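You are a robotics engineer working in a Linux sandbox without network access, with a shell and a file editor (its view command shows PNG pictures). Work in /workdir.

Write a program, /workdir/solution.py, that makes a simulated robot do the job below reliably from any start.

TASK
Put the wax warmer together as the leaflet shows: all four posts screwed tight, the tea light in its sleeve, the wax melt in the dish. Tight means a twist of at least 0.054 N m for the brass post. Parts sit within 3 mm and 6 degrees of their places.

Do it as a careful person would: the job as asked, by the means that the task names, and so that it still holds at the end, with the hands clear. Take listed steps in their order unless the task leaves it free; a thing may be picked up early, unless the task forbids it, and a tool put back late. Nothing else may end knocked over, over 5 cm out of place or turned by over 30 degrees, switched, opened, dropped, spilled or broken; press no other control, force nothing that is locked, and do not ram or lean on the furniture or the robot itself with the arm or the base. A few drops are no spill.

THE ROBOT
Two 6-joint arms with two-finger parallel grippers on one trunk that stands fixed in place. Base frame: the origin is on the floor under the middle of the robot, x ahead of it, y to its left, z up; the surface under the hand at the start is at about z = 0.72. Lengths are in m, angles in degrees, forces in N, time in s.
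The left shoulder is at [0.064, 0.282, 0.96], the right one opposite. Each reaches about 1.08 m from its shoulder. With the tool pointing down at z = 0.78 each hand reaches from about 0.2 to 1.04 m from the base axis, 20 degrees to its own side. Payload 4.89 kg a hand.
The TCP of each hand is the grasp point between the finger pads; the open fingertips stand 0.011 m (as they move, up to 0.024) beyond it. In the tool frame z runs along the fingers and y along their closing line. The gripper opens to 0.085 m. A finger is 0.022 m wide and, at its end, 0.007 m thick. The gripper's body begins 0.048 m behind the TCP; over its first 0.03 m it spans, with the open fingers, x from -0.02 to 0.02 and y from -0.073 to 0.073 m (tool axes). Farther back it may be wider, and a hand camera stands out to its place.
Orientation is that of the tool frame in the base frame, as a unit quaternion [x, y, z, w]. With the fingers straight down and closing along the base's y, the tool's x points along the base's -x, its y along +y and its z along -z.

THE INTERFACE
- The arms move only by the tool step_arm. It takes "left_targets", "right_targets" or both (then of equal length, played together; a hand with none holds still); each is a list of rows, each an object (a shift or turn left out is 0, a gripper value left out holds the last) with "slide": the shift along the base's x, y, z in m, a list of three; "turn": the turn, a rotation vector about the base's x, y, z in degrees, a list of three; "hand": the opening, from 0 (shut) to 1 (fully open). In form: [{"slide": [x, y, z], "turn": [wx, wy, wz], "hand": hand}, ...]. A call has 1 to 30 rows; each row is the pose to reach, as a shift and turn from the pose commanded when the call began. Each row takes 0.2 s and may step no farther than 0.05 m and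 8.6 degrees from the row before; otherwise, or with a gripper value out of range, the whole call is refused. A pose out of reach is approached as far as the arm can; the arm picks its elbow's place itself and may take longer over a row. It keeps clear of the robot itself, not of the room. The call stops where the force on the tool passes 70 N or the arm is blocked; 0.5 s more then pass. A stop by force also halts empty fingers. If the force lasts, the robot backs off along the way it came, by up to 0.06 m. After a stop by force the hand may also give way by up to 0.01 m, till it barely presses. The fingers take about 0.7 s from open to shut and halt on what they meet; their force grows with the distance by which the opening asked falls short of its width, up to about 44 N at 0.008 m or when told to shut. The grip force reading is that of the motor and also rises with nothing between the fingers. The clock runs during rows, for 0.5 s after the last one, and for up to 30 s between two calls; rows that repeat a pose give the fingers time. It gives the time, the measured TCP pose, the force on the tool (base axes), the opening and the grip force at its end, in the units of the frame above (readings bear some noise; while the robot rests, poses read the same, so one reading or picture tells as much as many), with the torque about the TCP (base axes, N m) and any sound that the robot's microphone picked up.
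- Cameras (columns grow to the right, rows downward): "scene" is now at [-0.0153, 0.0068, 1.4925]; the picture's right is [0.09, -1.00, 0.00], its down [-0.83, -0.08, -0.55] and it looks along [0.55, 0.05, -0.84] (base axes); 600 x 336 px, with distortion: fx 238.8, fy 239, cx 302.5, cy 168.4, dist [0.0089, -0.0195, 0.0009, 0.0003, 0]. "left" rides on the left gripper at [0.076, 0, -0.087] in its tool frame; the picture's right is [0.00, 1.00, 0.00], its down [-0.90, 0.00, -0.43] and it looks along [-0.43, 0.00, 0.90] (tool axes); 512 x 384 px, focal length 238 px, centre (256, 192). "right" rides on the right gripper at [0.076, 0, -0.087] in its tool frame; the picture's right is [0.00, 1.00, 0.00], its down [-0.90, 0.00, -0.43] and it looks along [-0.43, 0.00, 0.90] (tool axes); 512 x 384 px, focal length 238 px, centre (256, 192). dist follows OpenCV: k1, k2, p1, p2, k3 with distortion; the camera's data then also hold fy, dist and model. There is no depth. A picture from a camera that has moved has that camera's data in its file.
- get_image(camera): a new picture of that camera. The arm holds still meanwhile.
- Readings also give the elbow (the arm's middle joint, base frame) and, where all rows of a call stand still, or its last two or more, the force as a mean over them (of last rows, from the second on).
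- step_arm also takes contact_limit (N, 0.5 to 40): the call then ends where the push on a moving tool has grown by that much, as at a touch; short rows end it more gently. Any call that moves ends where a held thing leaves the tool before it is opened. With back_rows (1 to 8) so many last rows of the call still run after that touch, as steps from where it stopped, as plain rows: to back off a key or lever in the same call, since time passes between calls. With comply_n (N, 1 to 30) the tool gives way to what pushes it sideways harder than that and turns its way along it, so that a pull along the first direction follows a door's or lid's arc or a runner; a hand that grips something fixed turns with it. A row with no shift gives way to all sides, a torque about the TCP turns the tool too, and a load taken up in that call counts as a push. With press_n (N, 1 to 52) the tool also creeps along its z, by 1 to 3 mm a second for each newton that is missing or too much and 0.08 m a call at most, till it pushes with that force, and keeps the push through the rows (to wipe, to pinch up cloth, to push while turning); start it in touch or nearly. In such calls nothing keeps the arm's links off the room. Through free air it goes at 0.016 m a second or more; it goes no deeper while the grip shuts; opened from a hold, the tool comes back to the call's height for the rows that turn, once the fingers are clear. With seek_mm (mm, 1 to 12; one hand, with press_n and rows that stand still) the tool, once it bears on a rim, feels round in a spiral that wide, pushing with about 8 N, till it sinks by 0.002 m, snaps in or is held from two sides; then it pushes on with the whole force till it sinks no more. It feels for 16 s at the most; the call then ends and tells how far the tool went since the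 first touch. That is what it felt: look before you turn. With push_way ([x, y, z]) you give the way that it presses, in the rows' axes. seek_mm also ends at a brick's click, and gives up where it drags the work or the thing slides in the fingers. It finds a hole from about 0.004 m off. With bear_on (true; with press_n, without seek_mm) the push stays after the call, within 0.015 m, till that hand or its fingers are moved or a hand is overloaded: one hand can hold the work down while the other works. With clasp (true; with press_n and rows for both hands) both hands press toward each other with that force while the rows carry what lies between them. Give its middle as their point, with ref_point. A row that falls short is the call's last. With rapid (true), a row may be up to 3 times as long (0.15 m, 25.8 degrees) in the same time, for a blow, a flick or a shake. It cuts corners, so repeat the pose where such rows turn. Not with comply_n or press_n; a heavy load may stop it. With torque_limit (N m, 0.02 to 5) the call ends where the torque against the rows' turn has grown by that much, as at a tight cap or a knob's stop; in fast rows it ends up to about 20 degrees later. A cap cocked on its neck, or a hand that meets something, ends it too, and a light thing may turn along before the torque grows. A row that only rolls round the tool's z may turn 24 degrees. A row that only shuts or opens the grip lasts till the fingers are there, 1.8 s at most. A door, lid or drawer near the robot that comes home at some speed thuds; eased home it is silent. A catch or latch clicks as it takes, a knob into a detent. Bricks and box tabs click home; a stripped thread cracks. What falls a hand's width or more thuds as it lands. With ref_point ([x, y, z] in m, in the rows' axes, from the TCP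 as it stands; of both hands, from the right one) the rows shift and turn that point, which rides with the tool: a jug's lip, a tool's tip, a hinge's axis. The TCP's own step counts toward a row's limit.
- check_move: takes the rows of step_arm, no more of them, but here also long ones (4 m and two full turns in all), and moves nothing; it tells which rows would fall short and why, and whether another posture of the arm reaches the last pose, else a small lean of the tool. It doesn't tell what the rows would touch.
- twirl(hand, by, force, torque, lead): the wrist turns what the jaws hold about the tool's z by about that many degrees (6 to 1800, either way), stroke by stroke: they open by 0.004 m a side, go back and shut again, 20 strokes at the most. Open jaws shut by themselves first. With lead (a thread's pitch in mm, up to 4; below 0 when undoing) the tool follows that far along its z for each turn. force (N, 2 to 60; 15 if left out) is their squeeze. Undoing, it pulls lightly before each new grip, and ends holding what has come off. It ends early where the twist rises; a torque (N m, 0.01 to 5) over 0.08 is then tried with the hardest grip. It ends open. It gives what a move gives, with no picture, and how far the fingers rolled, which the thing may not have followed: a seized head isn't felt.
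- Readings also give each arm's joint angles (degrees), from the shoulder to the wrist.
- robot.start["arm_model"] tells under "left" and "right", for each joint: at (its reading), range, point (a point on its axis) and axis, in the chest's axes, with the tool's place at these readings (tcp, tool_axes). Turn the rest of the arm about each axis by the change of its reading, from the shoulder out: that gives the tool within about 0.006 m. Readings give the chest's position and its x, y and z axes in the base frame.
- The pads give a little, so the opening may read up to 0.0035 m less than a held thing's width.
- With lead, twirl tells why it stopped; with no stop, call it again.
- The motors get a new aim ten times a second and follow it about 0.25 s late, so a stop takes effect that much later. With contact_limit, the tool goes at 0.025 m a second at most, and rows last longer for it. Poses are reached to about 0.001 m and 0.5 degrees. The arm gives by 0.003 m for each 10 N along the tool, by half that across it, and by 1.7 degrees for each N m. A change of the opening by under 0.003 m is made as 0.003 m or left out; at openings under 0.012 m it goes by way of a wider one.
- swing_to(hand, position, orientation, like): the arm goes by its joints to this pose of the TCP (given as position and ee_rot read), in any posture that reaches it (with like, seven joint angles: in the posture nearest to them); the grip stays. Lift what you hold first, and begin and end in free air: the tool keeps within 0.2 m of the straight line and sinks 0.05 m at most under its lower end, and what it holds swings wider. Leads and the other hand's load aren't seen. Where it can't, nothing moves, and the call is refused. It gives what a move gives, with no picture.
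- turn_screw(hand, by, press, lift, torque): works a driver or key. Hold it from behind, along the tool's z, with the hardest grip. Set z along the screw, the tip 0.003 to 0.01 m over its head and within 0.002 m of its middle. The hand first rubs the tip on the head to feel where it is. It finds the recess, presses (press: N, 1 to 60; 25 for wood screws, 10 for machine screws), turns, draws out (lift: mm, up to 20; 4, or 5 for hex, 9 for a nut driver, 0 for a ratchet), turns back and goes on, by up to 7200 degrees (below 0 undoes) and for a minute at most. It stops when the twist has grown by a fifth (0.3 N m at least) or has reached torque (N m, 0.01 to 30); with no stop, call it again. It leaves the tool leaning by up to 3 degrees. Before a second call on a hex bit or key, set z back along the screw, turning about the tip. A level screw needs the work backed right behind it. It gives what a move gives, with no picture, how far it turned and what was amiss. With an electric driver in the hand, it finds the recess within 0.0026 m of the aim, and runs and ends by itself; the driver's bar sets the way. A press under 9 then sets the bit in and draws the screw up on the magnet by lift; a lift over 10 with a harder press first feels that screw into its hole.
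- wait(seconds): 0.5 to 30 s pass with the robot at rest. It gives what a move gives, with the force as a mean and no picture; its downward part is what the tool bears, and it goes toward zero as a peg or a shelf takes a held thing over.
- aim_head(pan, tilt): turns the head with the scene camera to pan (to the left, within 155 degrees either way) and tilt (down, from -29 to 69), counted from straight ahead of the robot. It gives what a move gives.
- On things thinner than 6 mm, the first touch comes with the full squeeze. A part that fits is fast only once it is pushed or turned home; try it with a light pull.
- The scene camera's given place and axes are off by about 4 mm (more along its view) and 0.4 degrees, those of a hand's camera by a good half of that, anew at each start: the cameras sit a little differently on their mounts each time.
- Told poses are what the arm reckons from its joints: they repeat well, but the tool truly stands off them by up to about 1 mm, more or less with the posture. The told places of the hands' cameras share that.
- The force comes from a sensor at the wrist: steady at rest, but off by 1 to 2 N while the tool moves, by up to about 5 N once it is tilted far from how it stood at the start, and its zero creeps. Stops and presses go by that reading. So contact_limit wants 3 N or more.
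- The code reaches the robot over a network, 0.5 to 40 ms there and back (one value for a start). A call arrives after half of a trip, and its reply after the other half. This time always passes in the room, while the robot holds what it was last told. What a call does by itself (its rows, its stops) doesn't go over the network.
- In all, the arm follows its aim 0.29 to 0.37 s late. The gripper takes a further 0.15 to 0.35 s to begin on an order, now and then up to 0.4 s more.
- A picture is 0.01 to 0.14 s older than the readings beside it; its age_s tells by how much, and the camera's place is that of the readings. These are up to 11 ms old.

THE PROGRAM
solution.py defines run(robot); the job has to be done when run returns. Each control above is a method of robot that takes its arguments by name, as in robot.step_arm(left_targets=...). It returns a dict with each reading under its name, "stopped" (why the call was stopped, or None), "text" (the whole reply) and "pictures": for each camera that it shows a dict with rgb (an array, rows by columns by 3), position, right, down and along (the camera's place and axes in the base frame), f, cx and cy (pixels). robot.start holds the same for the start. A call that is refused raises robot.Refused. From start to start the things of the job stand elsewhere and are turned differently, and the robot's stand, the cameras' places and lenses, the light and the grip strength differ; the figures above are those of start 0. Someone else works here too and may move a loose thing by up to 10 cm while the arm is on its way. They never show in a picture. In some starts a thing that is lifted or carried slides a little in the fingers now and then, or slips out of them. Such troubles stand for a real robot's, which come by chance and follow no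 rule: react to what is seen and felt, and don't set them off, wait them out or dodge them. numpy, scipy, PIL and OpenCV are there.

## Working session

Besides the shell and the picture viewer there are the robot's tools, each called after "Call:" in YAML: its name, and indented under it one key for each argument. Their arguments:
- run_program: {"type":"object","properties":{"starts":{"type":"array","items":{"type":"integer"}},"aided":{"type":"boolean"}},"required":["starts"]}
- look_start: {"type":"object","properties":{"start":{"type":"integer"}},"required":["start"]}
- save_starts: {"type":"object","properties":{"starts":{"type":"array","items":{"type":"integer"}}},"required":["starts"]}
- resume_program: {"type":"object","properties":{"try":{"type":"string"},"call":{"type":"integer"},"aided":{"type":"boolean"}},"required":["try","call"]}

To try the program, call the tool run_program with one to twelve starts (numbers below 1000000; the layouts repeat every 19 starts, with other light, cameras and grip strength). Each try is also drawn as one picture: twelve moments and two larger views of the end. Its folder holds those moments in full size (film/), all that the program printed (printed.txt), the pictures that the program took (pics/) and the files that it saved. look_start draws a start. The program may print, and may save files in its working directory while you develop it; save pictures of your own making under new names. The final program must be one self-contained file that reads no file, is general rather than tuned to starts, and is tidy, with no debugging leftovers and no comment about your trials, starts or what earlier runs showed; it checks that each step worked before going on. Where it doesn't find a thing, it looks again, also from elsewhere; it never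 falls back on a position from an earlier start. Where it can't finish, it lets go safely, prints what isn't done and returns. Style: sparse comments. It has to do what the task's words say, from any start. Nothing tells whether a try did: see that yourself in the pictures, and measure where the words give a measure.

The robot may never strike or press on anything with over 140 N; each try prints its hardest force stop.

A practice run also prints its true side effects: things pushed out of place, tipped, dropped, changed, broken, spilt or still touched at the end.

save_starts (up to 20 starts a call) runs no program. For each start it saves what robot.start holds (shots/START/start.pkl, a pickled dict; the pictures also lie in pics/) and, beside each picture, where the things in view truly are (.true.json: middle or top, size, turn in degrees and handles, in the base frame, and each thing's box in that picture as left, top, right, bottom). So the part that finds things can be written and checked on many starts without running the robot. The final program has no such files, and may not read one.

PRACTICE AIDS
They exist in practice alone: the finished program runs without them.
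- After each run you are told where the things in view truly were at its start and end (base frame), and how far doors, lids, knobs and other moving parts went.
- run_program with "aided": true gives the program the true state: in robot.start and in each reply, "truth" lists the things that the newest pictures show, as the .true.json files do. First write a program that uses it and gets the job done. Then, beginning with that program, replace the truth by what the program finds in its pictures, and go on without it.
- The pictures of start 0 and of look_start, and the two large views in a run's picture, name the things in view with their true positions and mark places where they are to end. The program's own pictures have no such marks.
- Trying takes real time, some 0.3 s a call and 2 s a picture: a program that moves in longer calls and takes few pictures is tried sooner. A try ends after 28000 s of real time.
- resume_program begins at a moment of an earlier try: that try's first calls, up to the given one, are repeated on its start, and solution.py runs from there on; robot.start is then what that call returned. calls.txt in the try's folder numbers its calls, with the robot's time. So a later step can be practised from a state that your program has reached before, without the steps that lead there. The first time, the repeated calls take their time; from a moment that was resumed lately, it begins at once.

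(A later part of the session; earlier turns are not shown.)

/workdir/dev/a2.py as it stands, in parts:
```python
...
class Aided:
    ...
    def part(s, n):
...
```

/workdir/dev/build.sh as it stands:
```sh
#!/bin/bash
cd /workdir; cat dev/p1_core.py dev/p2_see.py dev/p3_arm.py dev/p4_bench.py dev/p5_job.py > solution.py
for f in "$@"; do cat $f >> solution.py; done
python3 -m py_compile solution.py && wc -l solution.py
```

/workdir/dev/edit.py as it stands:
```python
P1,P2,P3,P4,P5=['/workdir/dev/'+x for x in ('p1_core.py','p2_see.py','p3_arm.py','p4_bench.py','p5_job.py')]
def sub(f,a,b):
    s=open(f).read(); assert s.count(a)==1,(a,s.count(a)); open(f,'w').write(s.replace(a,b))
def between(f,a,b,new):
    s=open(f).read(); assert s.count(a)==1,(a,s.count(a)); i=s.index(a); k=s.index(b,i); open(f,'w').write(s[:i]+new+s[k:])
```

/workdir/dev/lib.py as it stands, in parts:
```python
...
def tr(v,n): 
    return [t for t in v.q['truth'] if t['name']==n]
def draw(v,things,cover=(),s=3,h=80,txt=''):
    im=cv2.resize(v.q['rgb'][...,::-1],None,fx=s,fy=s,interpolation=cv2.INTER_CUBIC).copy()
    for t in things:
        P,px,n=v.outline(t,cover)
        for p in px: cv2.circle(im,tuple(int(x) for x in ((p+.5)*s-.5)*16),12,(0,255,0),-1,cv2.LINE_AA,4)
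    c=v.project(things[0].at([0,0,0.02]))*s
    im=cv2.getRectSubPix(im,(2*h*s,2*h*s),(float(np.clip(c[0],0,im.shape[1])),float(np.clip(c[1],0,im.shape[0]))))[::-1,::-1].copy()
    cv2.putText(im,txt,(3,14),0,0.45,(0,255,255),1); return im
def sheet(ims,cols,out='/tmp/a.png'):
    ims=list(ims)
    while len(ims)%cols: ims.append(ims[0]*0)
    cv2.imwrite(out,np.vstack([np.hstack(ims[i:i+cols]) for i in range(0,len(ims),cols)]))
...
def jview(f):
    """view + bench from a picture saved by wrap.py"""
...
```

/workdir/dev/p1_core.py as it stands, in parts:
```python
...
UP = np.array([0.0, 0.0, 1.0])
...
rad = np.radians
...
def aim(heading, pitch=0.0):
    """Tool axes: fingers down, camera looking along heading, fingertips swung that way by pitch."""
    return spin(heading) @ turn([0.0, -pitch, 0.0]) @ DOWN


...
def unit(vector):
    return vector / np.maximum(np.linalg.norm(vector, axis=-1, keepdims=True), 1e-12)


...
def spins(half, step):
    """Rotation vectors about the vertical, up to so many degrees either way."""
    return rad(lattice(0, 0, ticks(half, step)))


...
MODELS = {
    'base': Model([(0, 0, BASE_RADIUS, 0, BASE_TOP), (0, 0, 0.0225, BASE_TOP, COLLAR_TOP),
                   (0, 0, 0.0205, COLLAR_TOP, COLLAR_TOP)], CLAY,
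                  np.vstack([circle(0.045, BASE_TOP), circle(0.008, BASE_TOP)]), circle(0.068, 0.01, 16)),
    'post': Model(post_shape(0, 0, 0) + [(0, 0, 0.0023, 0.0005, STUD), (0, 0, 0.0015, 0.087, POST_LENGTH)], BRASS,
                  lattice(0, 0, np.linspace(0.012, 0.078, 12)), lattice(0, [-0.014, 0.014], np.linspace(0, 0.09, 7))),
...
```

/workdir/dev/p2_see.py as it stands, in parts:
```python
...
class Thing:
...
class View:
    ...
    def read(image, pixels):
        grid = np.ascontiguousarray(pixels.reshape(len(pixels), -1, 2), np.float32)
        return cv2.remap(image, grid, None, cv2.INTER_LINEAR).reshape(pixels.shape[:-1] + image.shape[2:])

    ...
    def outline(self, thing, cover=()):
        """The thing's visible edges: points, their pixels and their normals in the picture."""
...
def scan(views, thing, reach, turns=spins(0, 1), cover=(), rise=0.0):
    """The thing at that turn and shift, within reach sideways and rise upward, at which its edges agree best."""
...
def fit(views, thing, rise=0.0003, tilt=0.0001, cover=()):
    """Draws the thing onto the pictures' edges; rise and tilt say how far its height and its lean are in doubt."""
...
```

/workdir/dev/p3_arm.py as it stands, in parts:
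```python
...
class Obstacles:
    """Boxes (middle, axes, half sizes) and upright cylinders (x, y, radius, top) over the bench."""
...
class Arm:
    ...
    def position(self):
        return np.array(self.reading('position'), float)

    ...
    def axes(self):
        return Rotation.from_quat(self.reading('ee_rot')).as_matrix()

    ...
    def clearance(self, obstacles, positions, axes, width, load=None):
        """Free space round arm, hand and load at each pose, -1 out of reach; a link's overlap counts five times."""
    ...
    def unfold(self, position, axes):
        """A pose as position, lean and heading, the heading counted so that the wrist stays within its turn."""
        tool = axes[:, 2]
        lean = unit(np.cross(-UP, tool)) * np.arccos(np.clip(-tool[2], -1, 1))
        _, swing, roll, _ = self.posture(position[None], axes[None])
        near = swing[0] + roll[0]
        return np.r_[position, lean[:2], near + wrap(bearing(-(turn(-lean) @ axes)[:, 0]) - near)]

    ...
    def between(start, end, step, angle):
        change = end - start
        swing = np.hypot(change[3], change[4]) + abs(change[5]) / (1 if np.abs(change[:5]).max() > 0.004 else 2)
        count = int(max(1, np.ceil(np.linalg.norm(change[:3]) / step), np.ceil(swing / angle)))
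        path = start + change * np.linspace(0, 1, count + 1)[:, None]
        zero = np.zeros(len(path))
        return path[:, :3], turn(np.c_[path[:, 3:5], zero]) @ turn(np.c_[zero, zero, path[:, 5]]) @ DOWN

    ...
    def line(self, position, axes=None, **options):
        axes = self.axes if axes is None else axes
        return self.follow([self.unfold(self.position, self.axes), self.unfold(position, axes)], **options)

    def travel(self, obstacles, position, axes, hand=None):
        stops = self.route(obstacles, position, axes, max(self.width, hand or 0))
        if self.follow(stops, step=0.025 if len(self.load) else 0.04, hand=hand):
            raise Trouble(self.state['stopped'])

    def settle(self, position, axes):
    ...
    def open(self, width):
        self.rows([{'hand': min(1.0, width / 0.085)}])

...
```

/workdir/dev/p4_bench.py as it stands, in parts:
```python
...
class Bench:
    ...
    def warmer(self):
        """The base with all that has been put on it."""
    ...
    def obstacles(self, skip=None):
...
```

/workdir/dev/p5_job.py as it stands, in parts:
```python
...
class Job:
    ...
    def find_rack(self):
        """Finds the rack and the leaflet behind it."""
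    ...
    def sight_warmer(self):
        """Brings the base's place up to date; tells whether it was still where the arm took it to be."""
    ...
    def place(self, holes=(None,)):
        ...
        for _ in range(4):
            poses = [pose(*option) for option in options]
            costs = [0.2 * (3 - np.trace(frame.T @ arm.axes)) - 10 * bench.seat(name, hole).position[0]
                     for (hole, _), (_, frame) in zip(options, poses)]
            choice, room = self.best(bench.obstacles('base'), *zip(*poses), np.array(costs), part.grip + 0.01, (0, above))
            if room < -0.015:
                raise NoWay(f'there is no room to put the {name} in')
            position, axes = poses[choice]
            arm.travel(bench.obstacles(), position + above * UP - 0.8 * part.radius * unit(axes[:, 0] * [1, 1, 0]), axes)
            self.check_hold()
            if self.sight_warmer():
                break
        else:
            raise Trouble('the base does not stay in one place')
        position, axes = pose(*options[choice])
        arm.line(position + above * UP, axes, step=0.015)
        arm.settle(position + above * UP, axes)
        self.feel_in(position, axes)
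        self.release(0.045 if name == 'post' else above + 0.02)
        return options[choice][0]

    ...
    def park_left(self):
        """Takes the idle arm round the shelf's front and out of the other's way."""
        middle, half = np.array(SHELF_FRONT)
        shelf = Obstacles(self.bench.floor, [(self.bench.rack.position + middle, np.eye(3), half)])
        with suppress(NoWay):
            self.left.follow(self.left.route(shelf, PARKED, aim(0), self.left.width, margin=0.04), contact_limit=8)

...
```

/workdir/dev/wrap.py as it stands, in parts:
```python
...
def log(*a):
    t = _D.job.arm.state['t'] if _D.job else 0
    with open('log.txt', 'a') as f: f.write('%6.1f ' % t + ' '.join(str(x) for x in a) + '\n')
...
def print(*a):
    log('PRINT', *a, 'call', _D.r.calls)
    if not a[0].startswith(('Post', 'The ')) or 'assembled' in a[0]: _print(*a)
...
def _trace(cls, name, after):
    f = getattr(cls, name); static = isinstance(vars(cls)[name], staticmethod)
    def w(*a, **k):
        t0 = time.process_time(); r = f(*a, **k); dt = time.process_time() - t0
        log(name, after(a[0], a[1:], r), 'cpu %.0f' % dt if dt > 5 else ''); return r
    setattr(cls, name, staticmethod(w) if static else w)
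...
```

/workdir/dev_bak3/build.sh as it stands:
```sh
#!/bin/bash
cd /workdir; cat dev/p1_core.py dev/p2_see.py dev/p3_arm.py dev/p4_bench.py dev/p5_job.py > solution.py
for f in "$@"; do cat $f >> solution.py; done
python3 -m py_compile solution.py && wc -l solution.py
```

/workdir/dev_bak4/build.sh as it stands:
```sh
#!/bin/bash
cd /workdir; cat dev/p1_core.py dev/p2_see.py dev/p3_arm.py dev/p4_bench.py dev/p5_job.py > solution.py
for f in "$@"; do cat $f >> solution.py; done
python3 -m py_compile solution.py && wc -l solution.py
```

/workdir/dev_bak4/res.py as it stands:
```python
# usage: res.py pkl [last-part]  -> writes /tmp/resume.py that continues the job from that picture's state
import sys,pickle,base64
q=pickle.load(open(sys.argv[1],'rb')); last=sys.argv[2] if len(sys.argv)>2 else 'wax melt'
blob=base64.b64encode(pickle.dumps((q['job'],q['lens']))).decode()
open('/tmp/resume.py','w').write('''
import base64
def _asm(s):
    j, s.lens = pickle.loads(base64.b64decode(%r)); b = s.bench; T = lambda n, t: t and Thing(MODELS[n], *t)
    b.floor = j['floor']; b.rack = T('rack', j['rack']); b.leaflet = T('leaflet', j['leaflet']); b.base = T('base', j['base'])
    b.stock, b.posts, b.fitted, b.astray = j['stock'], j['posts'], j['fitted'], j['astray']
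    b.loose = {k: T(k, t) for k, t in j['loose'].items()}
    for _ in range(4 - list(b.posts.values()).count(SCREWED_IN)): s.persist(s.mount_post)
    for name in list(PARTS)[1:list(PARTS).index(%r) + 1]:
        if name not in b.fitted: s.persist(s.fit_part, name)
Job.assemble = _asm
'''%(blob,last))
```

```bash
cd /workdir; grep -v "survey\| pic \|   turn" runs/031_start63/log.txt | cut -c1-170
```

```text
  76.0 TEXT taken
  89.8 in_seat None 
  89.8 make_out 3 views post s0.53 [695.3 182.1 724.5] tilt 90.0 err [ 0.4 -1.4 -1.5] true tilt 90 
 105.2 make_out 3 views post s0.58 [695.4 183.3 724.9] tilt 90.0 err [ 0.5 -0.2 -1.1] true tilt 90 
 105.2 best room -0.017 tool [ 1.  3. -9.] heading 92 
 105.2 best room -0.014 tool [ 1.  3. -9.] heading 92 
 105.2 best room 0.002 tool [ -0.  -0. -10.] heading 0 
 105.2 plan_grasp post at [  6.  -17.1  44.5] pitch 90 w 0.082 room 0.002 
 105.2 make_room False 
 105.2 best room -0.017 tool [ 1.  3. -9.] heading 92 
 105.2 best room -0.014 tool [ 1.  3. -9.] heading 92 
 105.2 best room 0.002 tool [ -0.  -0. -10.] heading 0 
 105.2 plan_grasp post at [  6.  -17.1  44.5] pitch 90 w 0.082 room 0.002 
 111.5 sight_again post s0.58 [695.4 183.3 724.9] tilt 90.0 err [ 0.5 -0.2 -1.1] true tilt 90 
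 119.4 touch (False, array([-0.1, -0.1, -0.3]), [-0.4, 0.5, 0.8], 0.0821) 
 122.9 close (0.0722, 31.7) 
 124.8 pick post 
 124.8 best room 0.039 tool [  0.   0. -10.] heading 20 
 133.9 touch (True, array([0. , 0.1, 6.6]), [0.3, 0.3, 1.7], 0.0722) 
 137.1 set_down () 
 154.3 make_out 3 views post s0.44 [438.8 151.9 724.2] tilt 90.0 err [-0.4  0.2 -1.8] true tilt 90 
 154.3 best room 0.027 tool [-2.  5. -9.] heading 110 
 154.3 plan_grasp post at [15.5 15.5 70. ] pitch -60 w 0.028 room 0.027 
 154.3 make_room False 
 154.3 best room 0.027 tool [-2.  5. -9.] heading 110 
 154.3 plan_grasp post at [15.5 15.5 70. ] pitch -60 w 0.028 room 0.027 
 163.5 sight_again post s0.44 [438.8 151.9 724.2] tilt 90.0 err [-0.4  0.2 -1.8] true tilt 90 
 171.4 touch (False, array([-0.1,  0. ,  0.6]), [1.6, 0.3, 0.6], 0.0278) 
 174.2 close (0.0118, 31.7) 
 176.1 pick post 
 176.1 best room 0.045 tool [ 4. -8. -5.] heading 118 
 180.6 sight base s0.61 [592.6  65.7 719. ] tilt 0.0 err [ 4.6 -1.3 -1. ] true tilt 0 yaw -7 
 189.2 touch (False, array([0.4, 0.3, 0.2]), [-0.7, -0.7, 1.7], 0.0118) 
 195.8 touch (True, array([-0.1, -0.2, 11.1]), [0.1, -0.8, 3.2], 0.0118) 
 199.9 stir [-0.5  0.4  0. ] [-1.3, -0.6, 4.4]
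 208.4 touch (True, array([-0.5, -0.7, 11.1]), [-0.8, -1.0, 2.8], 0.0118) 
 212.5 stir [0.1 0.2 0. ] [-1.5, -0.7, 2.5]
 218.5 touch (True, array([ 0.1, -0.2, 11.2]), [-0.4, -1.5, 2.4], 0.0118) 
 222.5 stir [0.  0.2 0. ] [-0.6, -0.7, 1.9]
 231.2 touch (True, array([ 0.9, -0.1, 10.9]), [-1.1, -1.3, 2.5], 0.0115) 
 235.3 stir [-1.  -0.8  0.6] [-0.9, -1.0, 1.4]
 243.7 touch (True, array([-0.7,  0. , 11. ]), [-0.5, -1.0, 2.0], 0.0118) 
 247.7 stir [ 0.1 -0.2  0.1] [-1.3, -0.7, 2.1]
 253.7 touch (True, array([ 0.1,  0.2, 11.3]), [-0.7, -1.8, 2.2], 0.0118) 
 257.8 stir [-0.1  0.2  0. ] [-0.8, -0.8, 2.0]
 266.4 touch (True, array([ 0.3, -0.5, 11.2]), [-0.4, -1.6, 2.1], 0.0118) 
 270.5 stir [-0.2 -0.3  0.1] [-0.7, -0.9, 1.4]
 277.8 touch (True, array([ 0. , -0.5, 11.1]), [-0.5, -0.9, 3.2], 0.0118) 
 281.9 stir [ 0.1 -0.1 -0.1] [-0.9, -0.6, 2.3]
 290.4 touch (True, array([-0.3, -0.2, 11.2]), [-0.3, -1.2, 2.8], 0.0118) 
 294.5 stir [ 0.4 -0.1 -0.1] [-1.3, -0.7, 1.9]
 303.2 touch (True, array([ 0.4,  0.1, 11. ]), [-0.9, -1.3, 2.9], 0.0118) 
 307.3 stir [-0.3 -0.4  0. ] [-0.6, -1.4, 4.0]
 309.8 PRINT Trouble: the post does not go in. call 121
 313.0 best room 0.047 tool [ 4. -7. -5.] heading 120 
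 321.4 touch (True, array([0.1, 0.3, 8.2]), [-0.3, -1.3, 3.0], 0.0118) 
 324.5 set_down () 
 345.2 make_out 3 views post s0.62 [430.3 109.5 718.7] tilt 0.0 err [ 0.3 -0.5 -0.8] true tilt 0 
 345.2 best room 0.070 tool [ 5. -1. -9.] heading -15 
 345.2 plan_grasp post at [-5.7 -5.7 75.8] pitch 30 w 0.028 room 0.070 
 345.2 make_room False 
 345.2 best room 0.070 tool [ 5. -1. -9.] heading -15 
 345.2 plan_grasp post at [-5.7 -5.7 75.8] pitch 30 w 0.028 room 0.070 
 350.9 sight_again post s0.62 [430.3 109.5 718.7] tilt 0.0 err [ 0.3 -0.5 -0.8] true tilt 0 
 355.0 touch (False, array([ 0.1, -0.1,  0.3]), [-0.2, 0.1, 1.7], 0.0278) 
 360.4 close (0.0118, 31.6) 
 362.3 pick post 
 362.3 best room 0.081 tool [ 5.  0. -9.] heading 2 
 365.2 sight base s0.63 [588.6  66.  718.8] tilt 0.0 err [ 0.6 -1.  -1.2] true tilt 0 yaw -0 
 374.0 touch (False, array([ 0. , -0.3, -0.1]), [-0.5, 1.0, 0.7], 0.0118) 
 377.8 touch (True, array([0.1, 0.1, 4.8]), [0.5, 0.3, 1.9], 0.0118) 
 380.9 place 0 
 388.5 sight base s0.68 [588.5  66.1 718.7] tilt 0.0 err [-0.5 -0.9 -1.3] true tilt 0 yaw -0 
 395.3 touch (False, array([0.1, 0.1, 0.9]), [-0.1, 0.4, 1.1], 0.0296) 
 405.6 close (0.0118, 32.2) 
 416.6 close (0.0118, 31.7) 
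 427.6 close (0.0118, 31.3) 
 439.3 close (0.0118, 31.9) 
 450.8 close (0.0118, 32.0) 
 461.1 PRINT Post 1 is tight: 0.088 N m. call 195
 463.9 PRINT The wax warmer is assembled. call 197
```

```bash
cd /workdir; cat > /tmp/t.py <<'E'
exec(open('dev/lib.py').read())
fs=sorted(glob.glob('runs/031_start63/*place_sight_warmer.pkl')); ims=[]
for f in fs:
    v,b=jview(f); q=v.q; j=q['job']; st=q['state']; A=Rotation.from_quat(st['right_ee_rot']).as_matrix()
    T=Thing(MODELS['post'],st['right_position']+A@j['held'][0],A@j['held'][1])
    w=b.warmer(); s=scan([v],w,0.015,spins(6,2),[T]); a=fit([v],s,cover=[T]); c=fit([v],w,cover=[T])
    t=tr(v,'warmer base')[0]
    print(t['centre'],t['yaw'],w.position*1000,np.degrees(w.yaw),'|',s.position*1000,np.degrees(s.yaw),'|',a.position*1000,np.degrees(a.yaw),a.support,'|',c.position*1000,np.degrees(c.yaw),c.support)
    ims+= [draw(v,[a],[T],s=3,h=90),draw(v,[c],[T],s=3,h=90)]
sheet(ims[:3],3)
E
python3 /tmp/t.py
```

```text
[0.588, 0.067, 0.733] -41.0 [587.75  65.98 719.02] 3.550126598470164 | [592.67  65.98 719.02] -2.4498734015298376 | [592.58  65.68 719.01] -3.153596659469012 0.611523597177164 | [587.12  65.79 719.02] 4.702721695634821 0.5970798370975064
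[0.588, 0.067, 0.733] -41.0 [592.58  65.68 719.01] -3.153596659469012 | [588.84  65.68 719.01] 2.8464033405309883 | [588.57  66.02 718.84] 3.673097942947142 0.6277830559940449 | [592.75  65.77 718.98] -2.6511398118527225 0.2582759017495601
```

View /tmp/a.png

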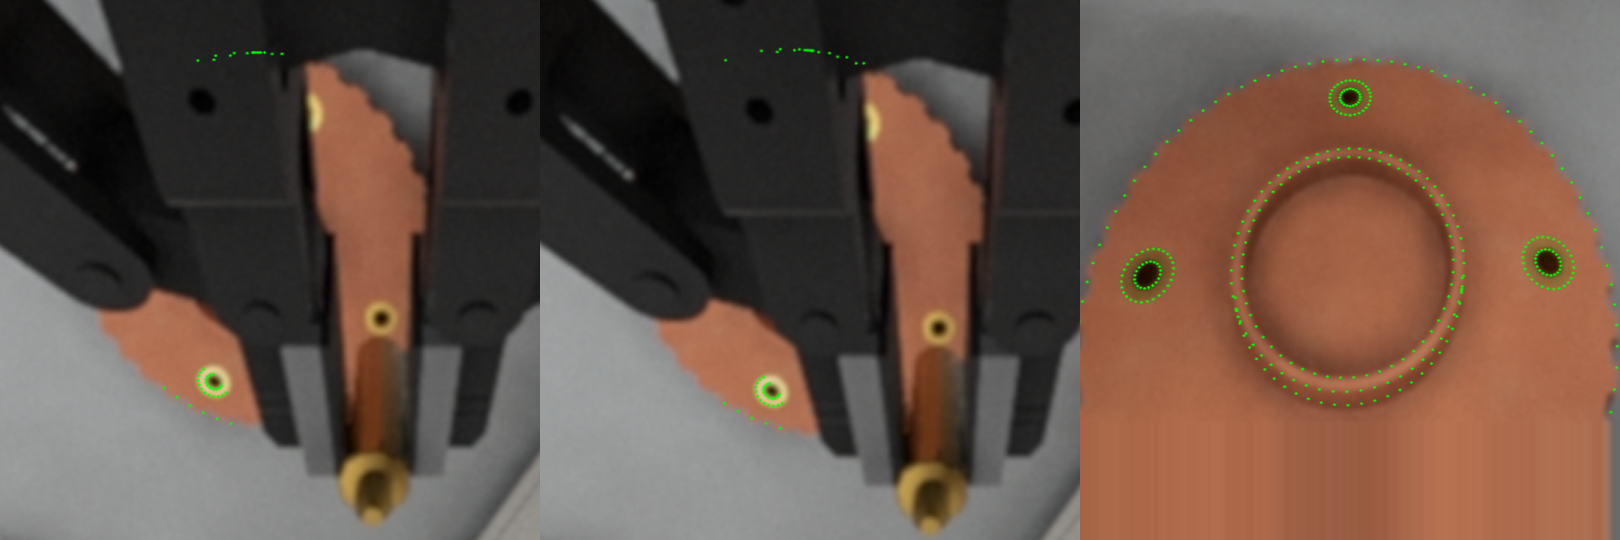

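```bash
cd /workdir; cat > /tmp/t.py <<'E'
exec(open('dev/lib.py').read())
rows=[]
for f in sorted(glob.glob('runs/02[2-9]*/*sight_warmer.pkl')+glob.glob('runs/03*/*sight_warmer.pkl')):
    try: v,b=jview(f)
    except Exception as e: continue
    q=v.q; j=q['job']; st=q['state']; A=Rotation.from_quat(st['right_ee_rot']).as_matrix()
    cover=[Thing(MODELS[j['holding']],st['right_position']+A@j['held'][0],A@j['held'][1])] if j['holding'] else []
    w=b.warmer(); n=len(v.outline(w,cover)[0]); v.clear[:]=1; n0=len(v.outline(w)[0])
    rows.append((n,n/n0,j['holding'],round(A[2,0],2),f[5:19]))
rows.sort(key=lambda r:r[0])
for r in rows[:22]: print(r)
print(len(rows),np.percentile([r[0] for r in rows],[10,50,90]))
E
python3 /tmp/t.py; grep -h " sight base" runs/030*/log.txt | sed 's/.* s\([0-9.]*\) .*/\1/' | sort -n | awk '{a[NR]=$1} END{print a[1],a[2],a[3],a[4],a[5],a[6],a[int(NR/10)],a[int(NR/2)],NR}'; grep -h " sight " runs/030*/log.txt | grep -v base | sed 's/.* sight \(.*\) s\([0-9.]*\) .*/\2 \1/' | sort -n | head -12
```

```text
(46, 0.13068181818181818, 'post', np.float64(0.87), '031_start63/01')
(156, 0.7188940092165899, 'dish', np.float64(0.0), '022_start50/04')
(157, 0.7168949771689498, 'dish', np.float64(-0.0), '030_start58/05')
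(158, 0.7214611872146118, 'dish', np.float64(0.01), '022_start55/04')
(159, 0.7162162162162162, 'dish', np.float64(0.0), '022_start52/06')
(160, 0.7207207207207207, 'dish', np.float64(-0.01), '022_start59/05')
(163, 0.7212389380530974, 'dish', np.float64(-0.0), '030_start76/04')
(164, 0.7161572052401747, 'dish', np.float64(0.01), '030_start68/04')
(165, 0.7268722466960352, 'dish', np.float64(-0.01), '022_start54/04')
(165, 0.7432432432432432, 'dish', np.float64(0.0), '022_start56/04')
(166, 0.7186147186147186, 'dish', np.float64(0.0), '030_start66/04')
(166, 0.7248908296943232, 'dish', np.float64(0.0), '030_start73/04')
(167, 0.7422222222222222, 'dish', np.float64(0.01), '022_start60/04')
(167, 0.7198275862068966, 'dish', np.float64(-0.0), '022_start61/04')
(168, 0.7336244541484717, 'dish', np.float64(0.0), '030_start64/05')
(169, 0.7316017316017316, 'dish', np.float64(0.0), '022_start57/04')
(172, 0.7445887445887446, 'dish', np.float64(-0.0), '030_start79/04')
(174, 0.75, 'dish', np.float64(0.01), '022_start49/05')
(176, 0.7553648068669528, 'dish', np.float64(-0.0), '022_start51/04')
(177, 0.75, 'dish', np.float64(0.0), '030_start67/04')
(178, 0.7574468085106383, 'dish', np.float64(-0.0), '022_start53/04')
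(183, 0.7656903765690377, 'dish', np.float64(0.0), '030_start65/04')
285 [262.  453.  590.6]
0.55 0.56 0.56 0.57 0.57 0.57 0.58 0.71 119
0.54 wax melt
0.60 wax melt
0.63 wax melt
0.63 wax melt
0.63 wax melt
0.66 wax melt
0.67 wax melt
0.67 wax melt
0.67 wax melt
0.71 tea light
0.71 tea light
0.72 tea light
```

```bash
cd /workdir; python3 - <<'E'
exec(open('/workdir/dev/edit.py').read())
sub(P5,"""            arm.travel(bench.obstacles(), position + above * UP - 0.8 * part.radius * unit(axes[:, 0] * [1, 1, 0]), axes)
""","""            back = (0.8 * part.radius + 0.075 * max(0.0, axes[2, 0])) * unit(axes[:, 0] * [1, 1, 0])
            lookouts = position - back + np.outer(above + np.array([0, 0.03, 0.06]), UP)
            rooms = arm.clearance(bench.obstacles(), lookouts, [axes] * 3, arm.width)
            arm.travel(bench.obstacles(), lookouts[np.argmax(np.minimum(rooms, 0.005))], axes)
""")
sub(P5,"        arm.line(position + above * UP, axes, step=0.015)\n        arm.settle(","        arm.travel(bench.obstacles(), position + above * UP, axes)\n        arm.settle(")
E
python3 dev/res.py runs/030_start62/011_place_sight_warmer.pkl one; dev/build.sh dev/wrap.py /tmp/resume.py
```

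```text
1566 solution.py
```

Call:
resume_program:
  try: "030_start62"
  call: 34
  aided: true

```text
start 62: the program ran to its end; ended at 82 s after 0 calls; force stops 0; side effects: ww post4 is still touched; picture: runs/032_start62/film.png
truly, at the start (base frame, m): warmer base middle [0.449, 0.075, 0.733], turned 104.0 degrees; tea light middle [0.472, 0.299, 0.728], turned -153.0 degrees; amber glass sleeve middle [0.422, 0.198, 0.743], turned -75.0 degrees; top ring middle [0.528, -0.252, 0.727], turned 174.0 degrees; melt dish middle [0.521, -0.061, 0.732], turned 162.0 degrees; wax melt middle [0.4, -0.143, 0.73], turned -102.0 degrees; brass post middle [0.64, 0.287, 0.769], turned -90.0 degrees; brass post middle [0.64, 0.239, 0.769], turned -90.0 degrees; brass post middle [0.64, 0.191, 0.769], turned -90.0 degrees; brass post middle [0.64, 0.143, 0.769], turned -90.0 degrees; wax warmer leaflet middle [0.793, -0.006, 0.848], turned -92.0 degrees; address label middle [0.618, -0.465, 0.795], turned -90.0 degrees; wax melt box middle [0.425, -0.385, 0.736], turned -88.0 degrees; label feeder middle [0.656, -0.465, 0.757], turned -90.0 degrees; cedar candle tin middle [0.51, -0.46, 0.741], turned -90.0 degrees; knobbed pot lid middle [0.53, 0.6, 1.286], turned -15.0 degrees
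truly, at the end (base frame, m): warmer base middle [0.449, 0.075, 0.733], turned 104.0 degrees; tea light middle [0.472, 0.299, 0.728], turned -153.0 degrees; amber glass sleeve middle [0.422, 0.198, 0.743], turned -75.0 degrees; top ring middle [0.528, -0.252, 0.727], turned 174.0 degrees; melt dish middle [0.521, -0.061, 0.732], turned 162.0 degrees; wax melt middle [0.4, -0.143, 0.73], turned -102.0 degrees; brass post middle [0.64, 0.287, 0.769], turned -90.0 degrees; brass post middle [0.64, 0.239, 0.769], turned -90.0 degrees; brass post middle [0.64, 0.191, 0.769], turned -90.0 degrees; brass post middle [0.64, 0.143, 0.815], turned -90.0 degrees; wax warmer leaflet middle [0.793, -0.006, 0.848], turned -92.0 degrees
]), self.arm.axes.T @ camera_pose(robot.start['pictures']['right'])[1]
                                                                              ~~~~~~~~~~~~~~~~~~~~~~~^^^^^^^^^
KeyError: 'right'
```

```bash
cd /workdir; grep -v "survey\| pic \|   turn" runs/032_start62/log.txt | cut -c1-170
```

```text
   0.0 Traceback (most recent call last):
  File "solution.py", line 1546, in run
    try: _run(_R(robot))
         ~~~~^^^^^^^^^^^
  File "solution.py", line 1454, in run
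    job = Job(robot)
  File "solution.py", line 1542, in _init2
    def _init2(s, robot): _init(s, robot); _D.job = s
                          ~~~~~^^^^^^^^^^
  File "solution.py", line 852, in __init__
    self.lens = np.array([0.076, 0.0, -0.087]), self.arm.axes.T @ camera_pose(robot.start['pictures']['right'])[1]
                                                                              ~~~~~~~~~~~~~~~~~~~~~~~^^^^^^^^^
KeyError: 'right'
```

Call:
resume_program:
  try: "030_start62"
  call: 36
  aided: true

```text
start 62: the program ran to its end; ended at 192 s after 51 calls; force stops 0; side effects: none; picture: runs/033_start62/film.png
truly, at the start (base frame, m): warmer base middle [0.449, 0.075, 0.733], turned 104.0 degrees; tea light middle [0.472, 0.299, 0.728], turned -153.0 degrees; amber glass sleeve middle [0.422, 0.198, 0.743], turned -75.0 degrees; top ring middle [0.528, -0.252, 0.727], turned 174.0 degrees; melt dish middle [0.521, -0.061, 0.732], turned 162.0 degrees; wax melt middle [0.4, -0.143, 0.73], turned -102.0 degrees; brass post middle [0.64, 0.287, 0.769], turned -90.0 degrees; brass post middle [0.64, 0.239, 0.769], turned -90.0 degrees; brass post middle [0.64, 0.191, 0.769], turned -90.0 degrees; brass post middle [0.64, 0.143, 0.769], turned -90.0 degrees; wax warmer leaflet middle [0.793, -0.006, 0.848], turned -92.0 degrees; address label middle [0.618, -0.465, 0.795], turned -90.0 degrees; wax melt box middle [0.425, -0.385, 0.736], turned -88.0 degrees; label feeder middle [0.656, -0.465, 0.757], turned -90.0 degrees; cedar candle tin middle [0.51, -0.46, 0.741], turned -90.0 degrees; knobbed pot lid middle [0.53, 0.6, 1.286], turned -15.0 degrees
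truly, at the end (base frame, m): warmer base middle [0.449, 0.075, 0.733], turned 105.0 degrees; tea light middle [0.472, 0.299, 0.728], turned -153.0 degrees; amber glass sleeve middle [0.422, 0.198, 0.743], turned -75.0 degrees; top ring middle [0.528, -0.252, 0.727], turned 174.0 degrees; melt dish middle [0.521, -0.061, 0.732], turned 162.0 degrees; wax melt middle [0.4, -0.143, 0.73], turned -102.0 degrees; brass post middle [0.64, 0.287, 0.769], turned -90.0 degrees; brass post middle [0.64, 0.239, 0.769], turned -90.0 degrees; brass post middle [0.64, 0.191, 0.769], turned -90.0 degrees; brass post middle [0.484, 0.055, 0.778], turned -128.0 degrees; wax warmer leaflet middle [0.793, -0.006, 0.848], turned -92.0 degrees
The wax warmer is assembled.
```

```bash
cd /workdir; grep -v "survey\| pic \|   turn" runs/033_start62/log.txt | cut -c1-170
```

```text
  84.4 best room 0.086 tool [ 2.  4. -9.] heading 64 
  86.4 TEXT taken
  86.4 sight base s0.57 [448.9  74.7 719. ] tilt 0.0 err [-0.1 -0.3 -1. ] true tilt 0 yaw 0 cpu 7
  97.5 touch (False, array([-0. , -0.4, -0.2]), [1.0, 0.6, 1.1], 0.0119) 
 104.9 touch (True, array([ 0.3, -0.4,  5. ]), [0.5, 0.5, 2.2], 0.0119) 
 108.0 place 0 cpu 7
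 113.7 sight base s0.78 [449.2  74.2 719.1] tilt 0.0 err [ 0.2  0.2 -0.9] true tilt 0 yaw -0 
 120.5 touch (False, array([ 0. , -0.1,  0.4]), [-0.3, 0.4, 0.2], 0.0297) 
 131.9 close (0.0119, 28.7) 
 144.8 close (0.0119, 28.7) 
 156.0 close (0.0119, 28.5) 
 168.0 close (0.0119, 29.2) 
 178.7 close (0.0119, 28.8) 
 185.8 PRINT Post 1 is tight: 0.107 N m. call 47
 188.6 PRINT The wax warmer is assembled. call 49
```

```bash
cd /workdir; cat > dev/slide.py <<'E'

# ---- dev: pretended slides
_SL = {'post': [18, 4.5, 25, 10], 'tea light': [3], 'sleeve': [9], 'top ring': [5], 'dish': [4], 'wax melt': [4]}
_feel = Job.place
def _place3(s, *a):
    if not hasattr(s, 'sl'): s.sl = {k: list(v) for k, v in _SL.items()}
    if s.sl[s.holding]:
        d = s.sl[s.holding].pop(0); s.held.position = s.held.position + 0.001 * d * s.held.axes[:, 2]; log('PRETENDED SLIDE', d)
    return _feel(s, *a)
Job.place = _place3
_trace(Job, 'has_caught', lambda s, a, r: (a, r)); _trace(Arm, 'weight', lambda s, a, r: r)
E
dev/build.sh dev/wrap.py dev/slide.py
```

```text
1558 solution.py
```

Call:
run_program:
  starts: [71,62]
  aided: true

```text
start 71: the program ran to its end; ended at 884 s after 449 calls; force stops 0; side effects: none; picture: runs/034_start71/film.png
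truly, at the start (base frame, m): warmer base middle [0.398, 0.077, 0.733], turned -70.0 degrees; tea light middle [0.676, 0.255, 0.728], turned -127.0 degrees; amber glass sleeve middle [0.48, 0.231, 0.743], turned 174.0 degrees; top ring middle [0.441, -0.257, 0.727], turned -162.0 degrees; melt dish middle [0.54, -0.141, 0.732], turned 170.0 degrees; wax melt middle [0.411, -0.148, 0.73], turned -49.0 degrees; brass post middle [0.59, 0.287, 0.769], turned -90.0 degrees; brass post middle [0.59, 0.239, 0.769], turned -90.0 degrees; brass post middle [0.59, 0.191, 0.769], turned -90.0 degrees; brass post middle [0.59, 0.143, 0.769], turned -90.0 degrees; wax warmer leaflet middle [0.731, -0.022, 0.848], turned -95.0 degrees
truly, at the end (base frame, m): warmer base middle [0.397, 0.078, 0.733], turned -71.0 degrees; tea light middle [0.676, 0.255, 0.728], turned -127.0 degrees; amber glass sleeve middle [0.48, 0.231, 0.743], turned 174.0 degrees; top ring middle [0.441, -0.257, 0.727], turned -162.0 degrees; melt dish middle [0.54, -0.141, 0.732], turned 170.0 degrees; wax melt middle [0.411, -0.148, 0.73], turned -49.0 degrees; brass post middle [0.59, 0.287, 0.769], turned -90.0 degrees; brass post middle [0.355, 0.26, 0.726], turned -30.0 degrees; brass post middle [0.38, 0.042, 0.778], turned -142.0 degrees; brass post middle [0.433, 0.06, 0.778], turned -106.0 degrees; knobbed pot lid middle [0.48, 0.6, 1.286], turned -15.0 degrees
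Trouble: the post met something over its seat.
Trouble: the arm falls short.
Trouble: the arm falls short.
Trouble: the arm falls short.
Trouble: a place is out of reach.
Trouble: a place is out of reach.
Trouble: a place is out of reach.
Trouble: a place is out of reach.
Trouble: a place is out of reach.
Trouble: a place is out of reach.
Gave up (too many tries). Not done: 2 of the posts, tea light, sleeve, top ring, dish, wax melt.

start 62: the program ran to its end; ended at 1088 s after 578 calls; force stops 0; side effects: none; picture: runs/034_start62/film.png
truly, at the start (base frame, m): warmer base middle [0.449, 0.075, 0.733], turned 104.0 degrees; tea light middle [0.472, 0.299, 0.728], turned -153.0 degrees; amber glass sleeve middle [0.422, 0.198, 0.743], turned -75.0 degrees; top ring middle [0.528, -0.252, 0.727], turned 174.0 degrees; melt dish middle [0.521, -0.061, 0.732], turned 162.0 degrees; wax melt middle [0.4, -0.143, 0.73], turned -102.0 degrees; brass post middle [0.64, 0.287, 0.769], turned -90.0 degrees; brass post middle [0.64, 0.239, 0.769], turned -90.0 degrees; brass post middle [0.64, 0.191, 0.769], turned -90.0 degrees; brass post middle [0.64, 0.143, 0.769], turned -90.0 degrees; wax warmer leaflet middle [0.793, -0.006, 0.848], turned -92.0 degrees; address label middle [0.618, -0.465, 0.795], turned -90.0 degrees; wax melt box middle [0.425, -0.385, 0.736], turned -88.0 degrees; label feeder middle [0.656, -0.465, 0.757], turned -90.0 degrees; cedar candle tin middle [0.51, -0.46, 0.741], turned -90.0 degrees; knobbed pot lid middle [0.53, 0.6, 1.286], turned -15.0 degrees
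truly, at the end (base frame, m): warmer base middle [0.446, 0.073, 0.733], turned 104.0 degrees; tea light middle [0.445, 0.073, 0.748], turned 170.0 degrees; amber glass sleeve middle [0.447, 0.072, 0.763], turned -21.0 degrees; top ring middle [0.445, 0.072, 0.82], turned -166.0 degrees; melt dish middle [0.445, 0.071, 0.831], turned -176.0 degrees; wax melt middle [0.445, 0.071, 0.843], turned -108.0 degrees; brass post middle [0.412, 0.093, 0.778], turned -149.0 degrees; brass post middle [0.425, 0.038, 0.778], turned -131.0 degrees; brass post middle [0.48, 0.052, 0.778], turned -2.0 degrees; brass post middle [0.467, 0.107, 0.778], turned -155.0 degrees; wax warmer leaflet middle [0.793, -0.006, 0.848], turned -92.0 degrees
Trouble: stopped in row 6 (right hand): the held thing left the tool; the commanded pose is now the measured one.
Trouble: the post met something over its seat.
The wax warmer is assembled.
```

```bash
cd /workdir; for r in runs/034_*; do echo $r; grep "PRETEND\|caught\|weight\|PRINT\|calibrate (\|SOUND\|STOP\|moved" $r/log.txt | cut -c1-130; done
```

```text
runs/034_start62
  41.5 calibrate (array([-1. ,  1.6, -3. ]), np.float64(0.7197)) cpu 9
  61.5 PRETENDED SLIDE 18
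  61.5 STOP stopped in row 6 (right hand): the held thing left the tool; the commanded pose is now the measured one call 27
  63.3 PRINT Trouble: stopped in row 6 (right hand): the held thing left the tool; the commanded pose is now the measured one. cal
 107.2 PRETENDED SLIDE 4.5
 115.6 weight 0.8 
 127.3 weight 0.7 
 127.3 has_caught ((0.8,), False) 
 136.7 weight 1.0 
 136.7 has_caught ((0.8,), False) 
 232.6 PRINT Post 1 is tight: 0.092 N m. call 112
 246.8 PRETENDED SLIDE 25
 256.8 weight 0.2 
 261.0 weight 0.3 
 261.0 has_caught ((0.2,), False) 
 261.0 PRINT Trouble: the post met something over its seat. call 131
 306.9 PRETENDED SLIDE 10
 316.3 weight -1.1 
 329.6 weight -1.1 
 329.6 has_caught ((-1.1,), False) 
 341.5 weight -0.9 
 341.5 has_caught ((-1.1,), False) 
 354.1 weight -0.8 
 354.1 has_caught ((-1.1,), False) 
 448.9 PRINT Post 2 is tight: 0.088 N m. call 227
 478.8 weight -1.1 
 563.7 PRINT Post 3 is tight: 0.110 N m. call 285
 592.5 weight -0.5 
 681.8 PRINT Post 4 is tight: 0.097 N m. call 347
 706.7 PRETENDED SLIDE 3
 710.6    truth moved tea light [0.472, 0.299, 0.728] [0.464, 0.076, 0.853] -153.0 169.0 tilt 1
 717.0 weight 0.3 
 734.4 has_caught ((0.3,), False) 
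 749.8    truth moved tea light [0.464, 0.076, 0.853] [0.447, 0.072, 0.748] 169.0 168.0 tilt 0
 764.5 PRINT The tea light is in its place, 1.3 mm off. call 393
 787.0 PRETENDED SLIDE 9
 790.5    truth moved amber glass sleeve [0.422, 0.198, 0.743] [0.469, 0.077, 0.862] -75.0 -23.0 tilt 0
 797.0 weight 0.8 
 812.7 has_caught ((0.8,), False) 
 823.3 has_caught ((0.8,), False) 
 839.9    truth moved amber glass sleeve [0.469, 0.077, 0.862] [0.448, 0.072, 0.763] -23.0 -22.0 tilt 0
 854.3 PRINT The sleeve is in its place, 0.8 mm off. call 443
 876.7 PRETENDED SLIDE 5
 881.6    truth moved top ring [0.528, -0.252, 0.727] [0.489, 0.081, 0.85] 174.0 -168.0 tilt 0
 888.2 weight 1.6 
 902.5 has_caught ((1.6,), False) 
 913.1 has_caught ((1.6,), False) 
 921.4 has_caught ((1.6,), False) 
 939.0    truth moved top ring [0.489, 0.081, 0.85] [0.447, 0.072, 0.82] -168.0 -167.0 tilt 0
 953.3 PRINT The top ring is in its place, 1.0 mm off. call 496
 973.8 PRETENDED SLIDE 4
 977.3    truth moved melt dish [0.521, -0.061, 0.732] [0.468, 0.078, 0.86] 162.0 -175.0 tilt 0
 983.7 weight 0.8 
 997.4 has_caught ((0.8,), False) 
1011.6    truth moved melt dish [0.468, 0.078, 0.86] [0.445, 0.071, 0.831] -175.0 -176.0 tilt 0
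1025.7 PRINT The dish is in its place, 1.1 mm off. call 539
1047.4 PRETENDED SLIDE 4
1051.7    truth moved wax melt [0.4, -0.143, 0.73] [0.458, 0.075, 0.872] -102.0 -108.0 tilt 1
1058.0 weight 0.1 
1071.8    truth moved wax melt [0.458, 0.075, 0.872] [0.445, 0.071, 0.843] -108.0 -108.0 tilt 0
1085.7 PRINT The wax melt is in its place, 0.5 mm off. call 576
1085.7 PRINT The wax warmer is assembled. call 576
runs/034_start71
  38.7 calibrate (array([ 0.5, -0.4, -5.7]), np.float64(0.7199)) cpu 9
  58.9 PRETENDED SLIDE 18
  68.1 weight -0.2 
  81.8 weight -0.7 
  81.8 has_caught ((-0.2,), False) 
  91.0 weight -0.5 
  91.0 has_caught ((-0.2,), False) 
 103.4 weight 0.1 
 103.4 has_caught ((-0.2,), False) 
 188.8 PRINT Post 1 is tight: 0.102 N m. call 98
 209.8 PRETENDED SLIDE 4.5
 226.7 weight 0.1 
 242.2 weight 0.9 
 242.2 has_caught ((0.1,), False) 
 254.1 weight 0.8 
 254.1 has_caught ((0.1,), False) 
 266.4 weight 0.9 
 266.4 has_caught ((0.1,), False) 
 352.3 PRINT Post 2 is tight: 0.093 N m. call 184
 373.6 PRETENDED SLIDE 25
 385.9 weight 0.3 
 390.1 weight 0.6 
 390.1 has_caught ((0.3,), False) 
 390.1 PRINT Trouble: the post met something over its seat. call 208
 448.7 PRINT Trouble: the arm falls short. call 236
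 484.8 PRINT Trouble: the arm falls short. call 257
 523.9 PRETENDED SLIDE 10
 531.8 PRINT Trouble: the arm falls short. call 284
 588.8 PRINT Trouble: a place is out of reach. call 311
 641.9 PRINT Trouble: a place is out of reach. call 335
 699.0 PRINT Trouble: a place is out of reach. call 362
 753.1 PRINT Trouble: a place is out of reach. call 387
 809.4 PRINT Trouble: a place is out of reach. call 414
 865.9 PRINT Trouble: a place is out of reach. call 441
 865.9 PRINT Gave up (too many tries). Not done: 2 of the posts, tea light, sleeve, top ring, dish, wax melt. call 441
```

```bash
cd /workdir; awk '$1>388 && $1<645' runs/034_start71/log.txt | grep -v "survey\|   turn\|close_views" | cut -c1-170
```

```text
 390.1 weight 0.6 
 390.1 has_caught ((0.3,), False) 
 390.1 PRINT Trouble: the post met something over its seat. call 208
 393.3 best room 0.043 tool [ 5.  0. -9.] heading -0 
 401.1 touch (True, array([ 0.4,  0.3, 30.4]), [0.5, 0.7, 1.1], 0.012) 
 404.3 set_down () 
 406.6 pic 14 set_post_locate call 216
 421.4 make_out 3 views post s0.67 [348.7 -39.5 725.9] tilt 90.0 err [ 0.6  1.1 -0.1] true tilt 90 
 438.6 make_out 3 views post s0.68 [348.5 -39.8 726.1] tilt 90.0 err [0.3 1.  0.1] true tilt 90 
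 438.6 best room 0.028 tool [ 6.  2. -8.] heading 18 
 438.6 plan_grasp post at [14.5 14.5 72.3] pitch -50 w 0.028 room 0.028 
 438.6 make_room False 
 438.6 best room 0.028 tool [ 6.  2. -8.] heading 18 
 438.6 plan_grasp post at [14.5 14.5 72.3] pitch -50 w 0.028 room 0.028 
 445.1 pic 21 pick_sight_again call 232
 445.1 sight_again post s0.68 [348.5 -39.8 726.1] tilt 90.0 err [0.3 1.  0.1] true tilt 90 
 448.7 PRINT Trouble: the arm falls short. call 236
 456.3 pic 22 set_post_locate call 241
 471.2 make_out 3 views post s0.57 [349.  -39.6 726.1] tilt 90.0 err [0.9 1.  0.1] true tilt 90 
 471.2 best room 0.028 tool [ 6.  2. -8.] heading 18 
 471.2 plan_grasp post at [14.5 14.5 59.3] pitch -50 w 0.028 room 0.028 
 471.2 make_room False 
 471.2 best room 0.028 tool [ 6.  2. -8.] heading 18 
 471.2 plan_grasp post at [14.5 14.5 59.3] pitch -50 w 0.028 room 0.028 
 477.4 pic 26 pick_sight_again call 250
 477.4 sight_again post s0.57 [349.  -39.6 726.1] tilt 90.0 err [0.9 1.  0.1] true tilt 90 
 482.2 touch (False, array([ 0.3, -0. , 39.9]), [-0.3, 0.9, 0.1], 0.028) 
 484.8 PRINT Trouble: the arm falls short. call 257
 492.4 pic 27 set_post_locate call 262
 507.2 make_out 3 views post s0.66 [348.6 -39.8 725.9] tilt 90.0 err [ 0.4  0.9 -0.1] true tilt 90 
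 507.2 best room 0.032 tool [ 3.  1. -9.] heading 18 
 507.2 plan_grasp post at [15.2 15.2 67.5] pitch -70 w 0.028 room 0.032 
 507.2 make_room False 
 507.2 best room 0.032 tool [ 3.  1. -9.] heading 18 
 507.2 plan_grasp post at [15.2 15.2 67.5] pitch -70 w 0.028 room 0.032 
 512.9 pic 31 pick_sight_again call 271
 512.9 sight_again post s0.66 [348.6 -39.8 725.9] tilt 90.0 err [ 0.4  0.9 -0.1] true tilt 90 
 516.9 touch (False, array([ 0.4,  0.4, -0.3]), [0.4, -0.1, 1.2], 0.0275) 
 522.0 close (0.012, 36.3) 
 523.9 pick post 
 523.9 PRETENDED SLIDE 10
 523.9 best room 0.040 tool [ 7. -6. -3.] heading 139 
 528.0 pic 32 place_sight_warmer call 280
 528.0 sight base s0.69 [397.   77.7 719.2] tilt 0.0 err [ 0.  -0.3 -0.8] true tilt 0 yaw -1 
 531.8 PRINT Trouble: the arm falls short. call 284
 535.0 best room 0.035 tool [ 2.  3. -9.] heading 60 
 544.5 touch (True, array([0.1, 0.7, 6.2]), [0.0, 0.7, 1.5], 0.012) 
 547.7 set_down () 
 551.0 pic 33 set_post_locate call 292
 566.0 make_out 3 views post s0.49 [383.5 259.7 725.9] tilt 90.0 err [ 0.6  1.4 -0.1] true tilt 90 
 566.0 best room 0.027 tool [ 3.  6. -8.] heading 60 
 566.0 plan_grasp post at [14.6 14.7 72.3] pitch -50 w 0.028 room 0.027 
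 566.0 make_room False 
 566.0 best room 0.027 tool [ 3.  6. -8.] heading 60 
 566.0 plan_grasp post at [14.6 14.7 72.3] pitch -50 w 0.028 room 0.027 
 573.7 pic 37 pick_sight_again call 301
 573.7 sight_again post s0.49 [383.5 259.7 725.9] tilt 90.0 err [ 0.6  1.4 -0.1] true tilt 90 
 581.8 touch (False, array([ 0.1,  0.1, -0.6]), [-0.1, 0.6, 1.5], 0.028) 
 586.9 close (0.012, 35.9) 
 588.8 pick post 
 588.8 best room 0.034 tool [-5. -6. -6.] heading 48 
 588.8 PRINT Trouble: a place is out of reach. call 311
 592.4 best room 0.030 tool [ 3.  6. -8.] heading 60 
 600.0 touch (True, array([0.2, 0.4, 5.7]), [-0.1, 0.7, 2.3], 0.012) 
 603.2 set_down () 
 606.9 pic 38 set_post_locate call 319
 621.4 make_out 3 views post s0.53 [378.5 300.9 725.7] tilt 90.0 err [ 0.3  1.7 -0.3] true tilt 90 cpu 5
 621.4 best room 0.028 tool [ 3.  6. -8.] heading 59 
 621.4 plan_grasp post at [14.8 14.8 72.3] pitch -50 w 0.028 room 0.028 
 621.4 make_room False 
 621.4 best room 0.028 tool [ 3.  6. -8.] heading 59 
 621.4 plan_grasp post at [14.8 14.8 72.3] pitch -50 w 0.028 room 0.028 
 630.6 pic 42 pick_sight_again call 328
 630.6 sight_again post s0.53 [378.5 300.9 725.7] tilt 90.0 err [ 0.3  1.7 -0.3] true tilt 90 
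 634.6 touch (False, array([0.2, 0.3, 0.5]), [0.0, 0.8, 1.4], 0.028) 
 640.0 close (0.012, 36.6) 
 641.9 pick post 
 641.9 best room 0.034 tool [-5. -6. -6.] heading 48 
 641.9 PRINT Trouble: a place is out of reach. call 335
```

```bash
cd /workdir; cat > /tmp/probe.py <<'E'

def _asm(s):
    s.left.line(np.r_[s.left.position[:2], 1.13], step=0.04); s.find_rack(); s.park_left()
    arm = s.arm; arm.line(np.array([0.5, -0.05, 0.95]), aim(0), step=0.04)
    rng = np.random.default_rng(1); out = []
    while len(out) < 500:
        p = rng.uniform([0.28, -0.4, 0.73], [0.55, 0.38, 1.0]); A = aim(rng.uniform(-np.pi, np.pi), rad(rng.uniform(-80, 80)))
        if (p - 0.242 * A[:, 2])[0] > 0.36 and rng.uniform() < 0.85: continue
        if arm.clearance(Obstacles(0.72), p, A, 0.03)[0] < 0: continue
        a, b = arm.unfold(arm.position, arm.axes), arm.unfold(p, A)
        P, F = arm.between(a, b, 0.06, rad(12))
        if len(P) > 30 or max(Rotation.from_matrix(f @ F[0].T).magnitude() for f in F) > rad(170): continue
        rows = [{'slide': (q - P[0]).tolist(), 'turn': Rotation.from_matrix(f @ F[0].T).as_rotvec(degrees=True).tolist()} for q, f in zip(P[1:], F[1:])]
        try: r = s.robot.check_move(right_targets=rows)
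        except s.robot.Refused as e: r = {'text': 'REFUSED %s' % e}
        out.append((P, F, {k: v for k, v in r.items() if k != 'pictures'}))
    pickle.dump((out, {k: v for k, v in s.left.state.items() if k != 'pictures'}), open('probe.pk', 'wb'))
Job.assemble = _asm
E
dev/build.sh dev/wrap.py /tmp/probe.py
```

```text
1565 solution.py
```

Call:
run_program:
  starts: [71]
  aided: true

```text
start 71: the program ran to its end; ended at 24 s after 507 calls; force stops 0; side effects: none; picture: runs/035_start71/film.png
truly, at the start (base frame, m): warmer base middle [0.398, 0.077, 0.733], turned -70.0 degrees; tea light middle [0.676, 0.255, 0.728], turned -127.0 degrees; amber glass sleeve middle [0.48, 0.231, 0.743], turned 174.0 degrees; top ring middle [0.441, -0.257, 0.727], turned -162.0 degrees; melt dish middle [0.54, -0.141, 0.732], turned 170.0 degrees; wax melt middle [0.411, -0.148, 0.73], turned -49.0 degrees; brass post middle [0.59, 0.287, 0.769], turned -90.0 degrees; brass post middle [0.59, 0.239, 0.769], turned -90.0 degrees; brass post middle [0.59, 0.191, 0.769], turned -90.0 degrees; brass post middle [0.59, 0.143, 0.769], turned -90.0 degrees; wax warmer leaflet middle [0.731, -0.022, 0.848], turned -95.0 degrees
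truly, at the end (base frame, m): warmer base middle [0.398, 0.077, 0.733], turned -70.0 degrees; tea light middle [0.676, 0.255, 0.728], turned -127.0 degrees; amber glass sleeve middle [0.48, 0.231, 0.743], turned 174.0 degrees; top ring middle [0.441, -0.257, 0.727], turned -162.0 degrees; melt dish middle [0.54, -0.141, 0.732], turned 170.0 degrees; wax melt middle [0.411, -0.148, 0.73], turned -49.0 degrees; brass post middle [0.59, 0.287, 0.769], turned -90.0 degrees; brass post middle [0.59, 0.239, 0.769], turned -90.0 degrees; brass post middle [0.59, 0.191, 0.769], turned -90.0 degrees; brass post middle [0.59, 0.143, 0.769], turned -90.0 degrees; wax warmer leaflet middle [0.731, -0.022, 0.848], turned -95.0 degrees; wax melt box middle [0.375, -0.385, 0.736], turned -88.0 degrees; knobbed pot lid middle [0.48, 0.6, 1.286], turned -15.0 degrees
The wax warmer is assembled.
```

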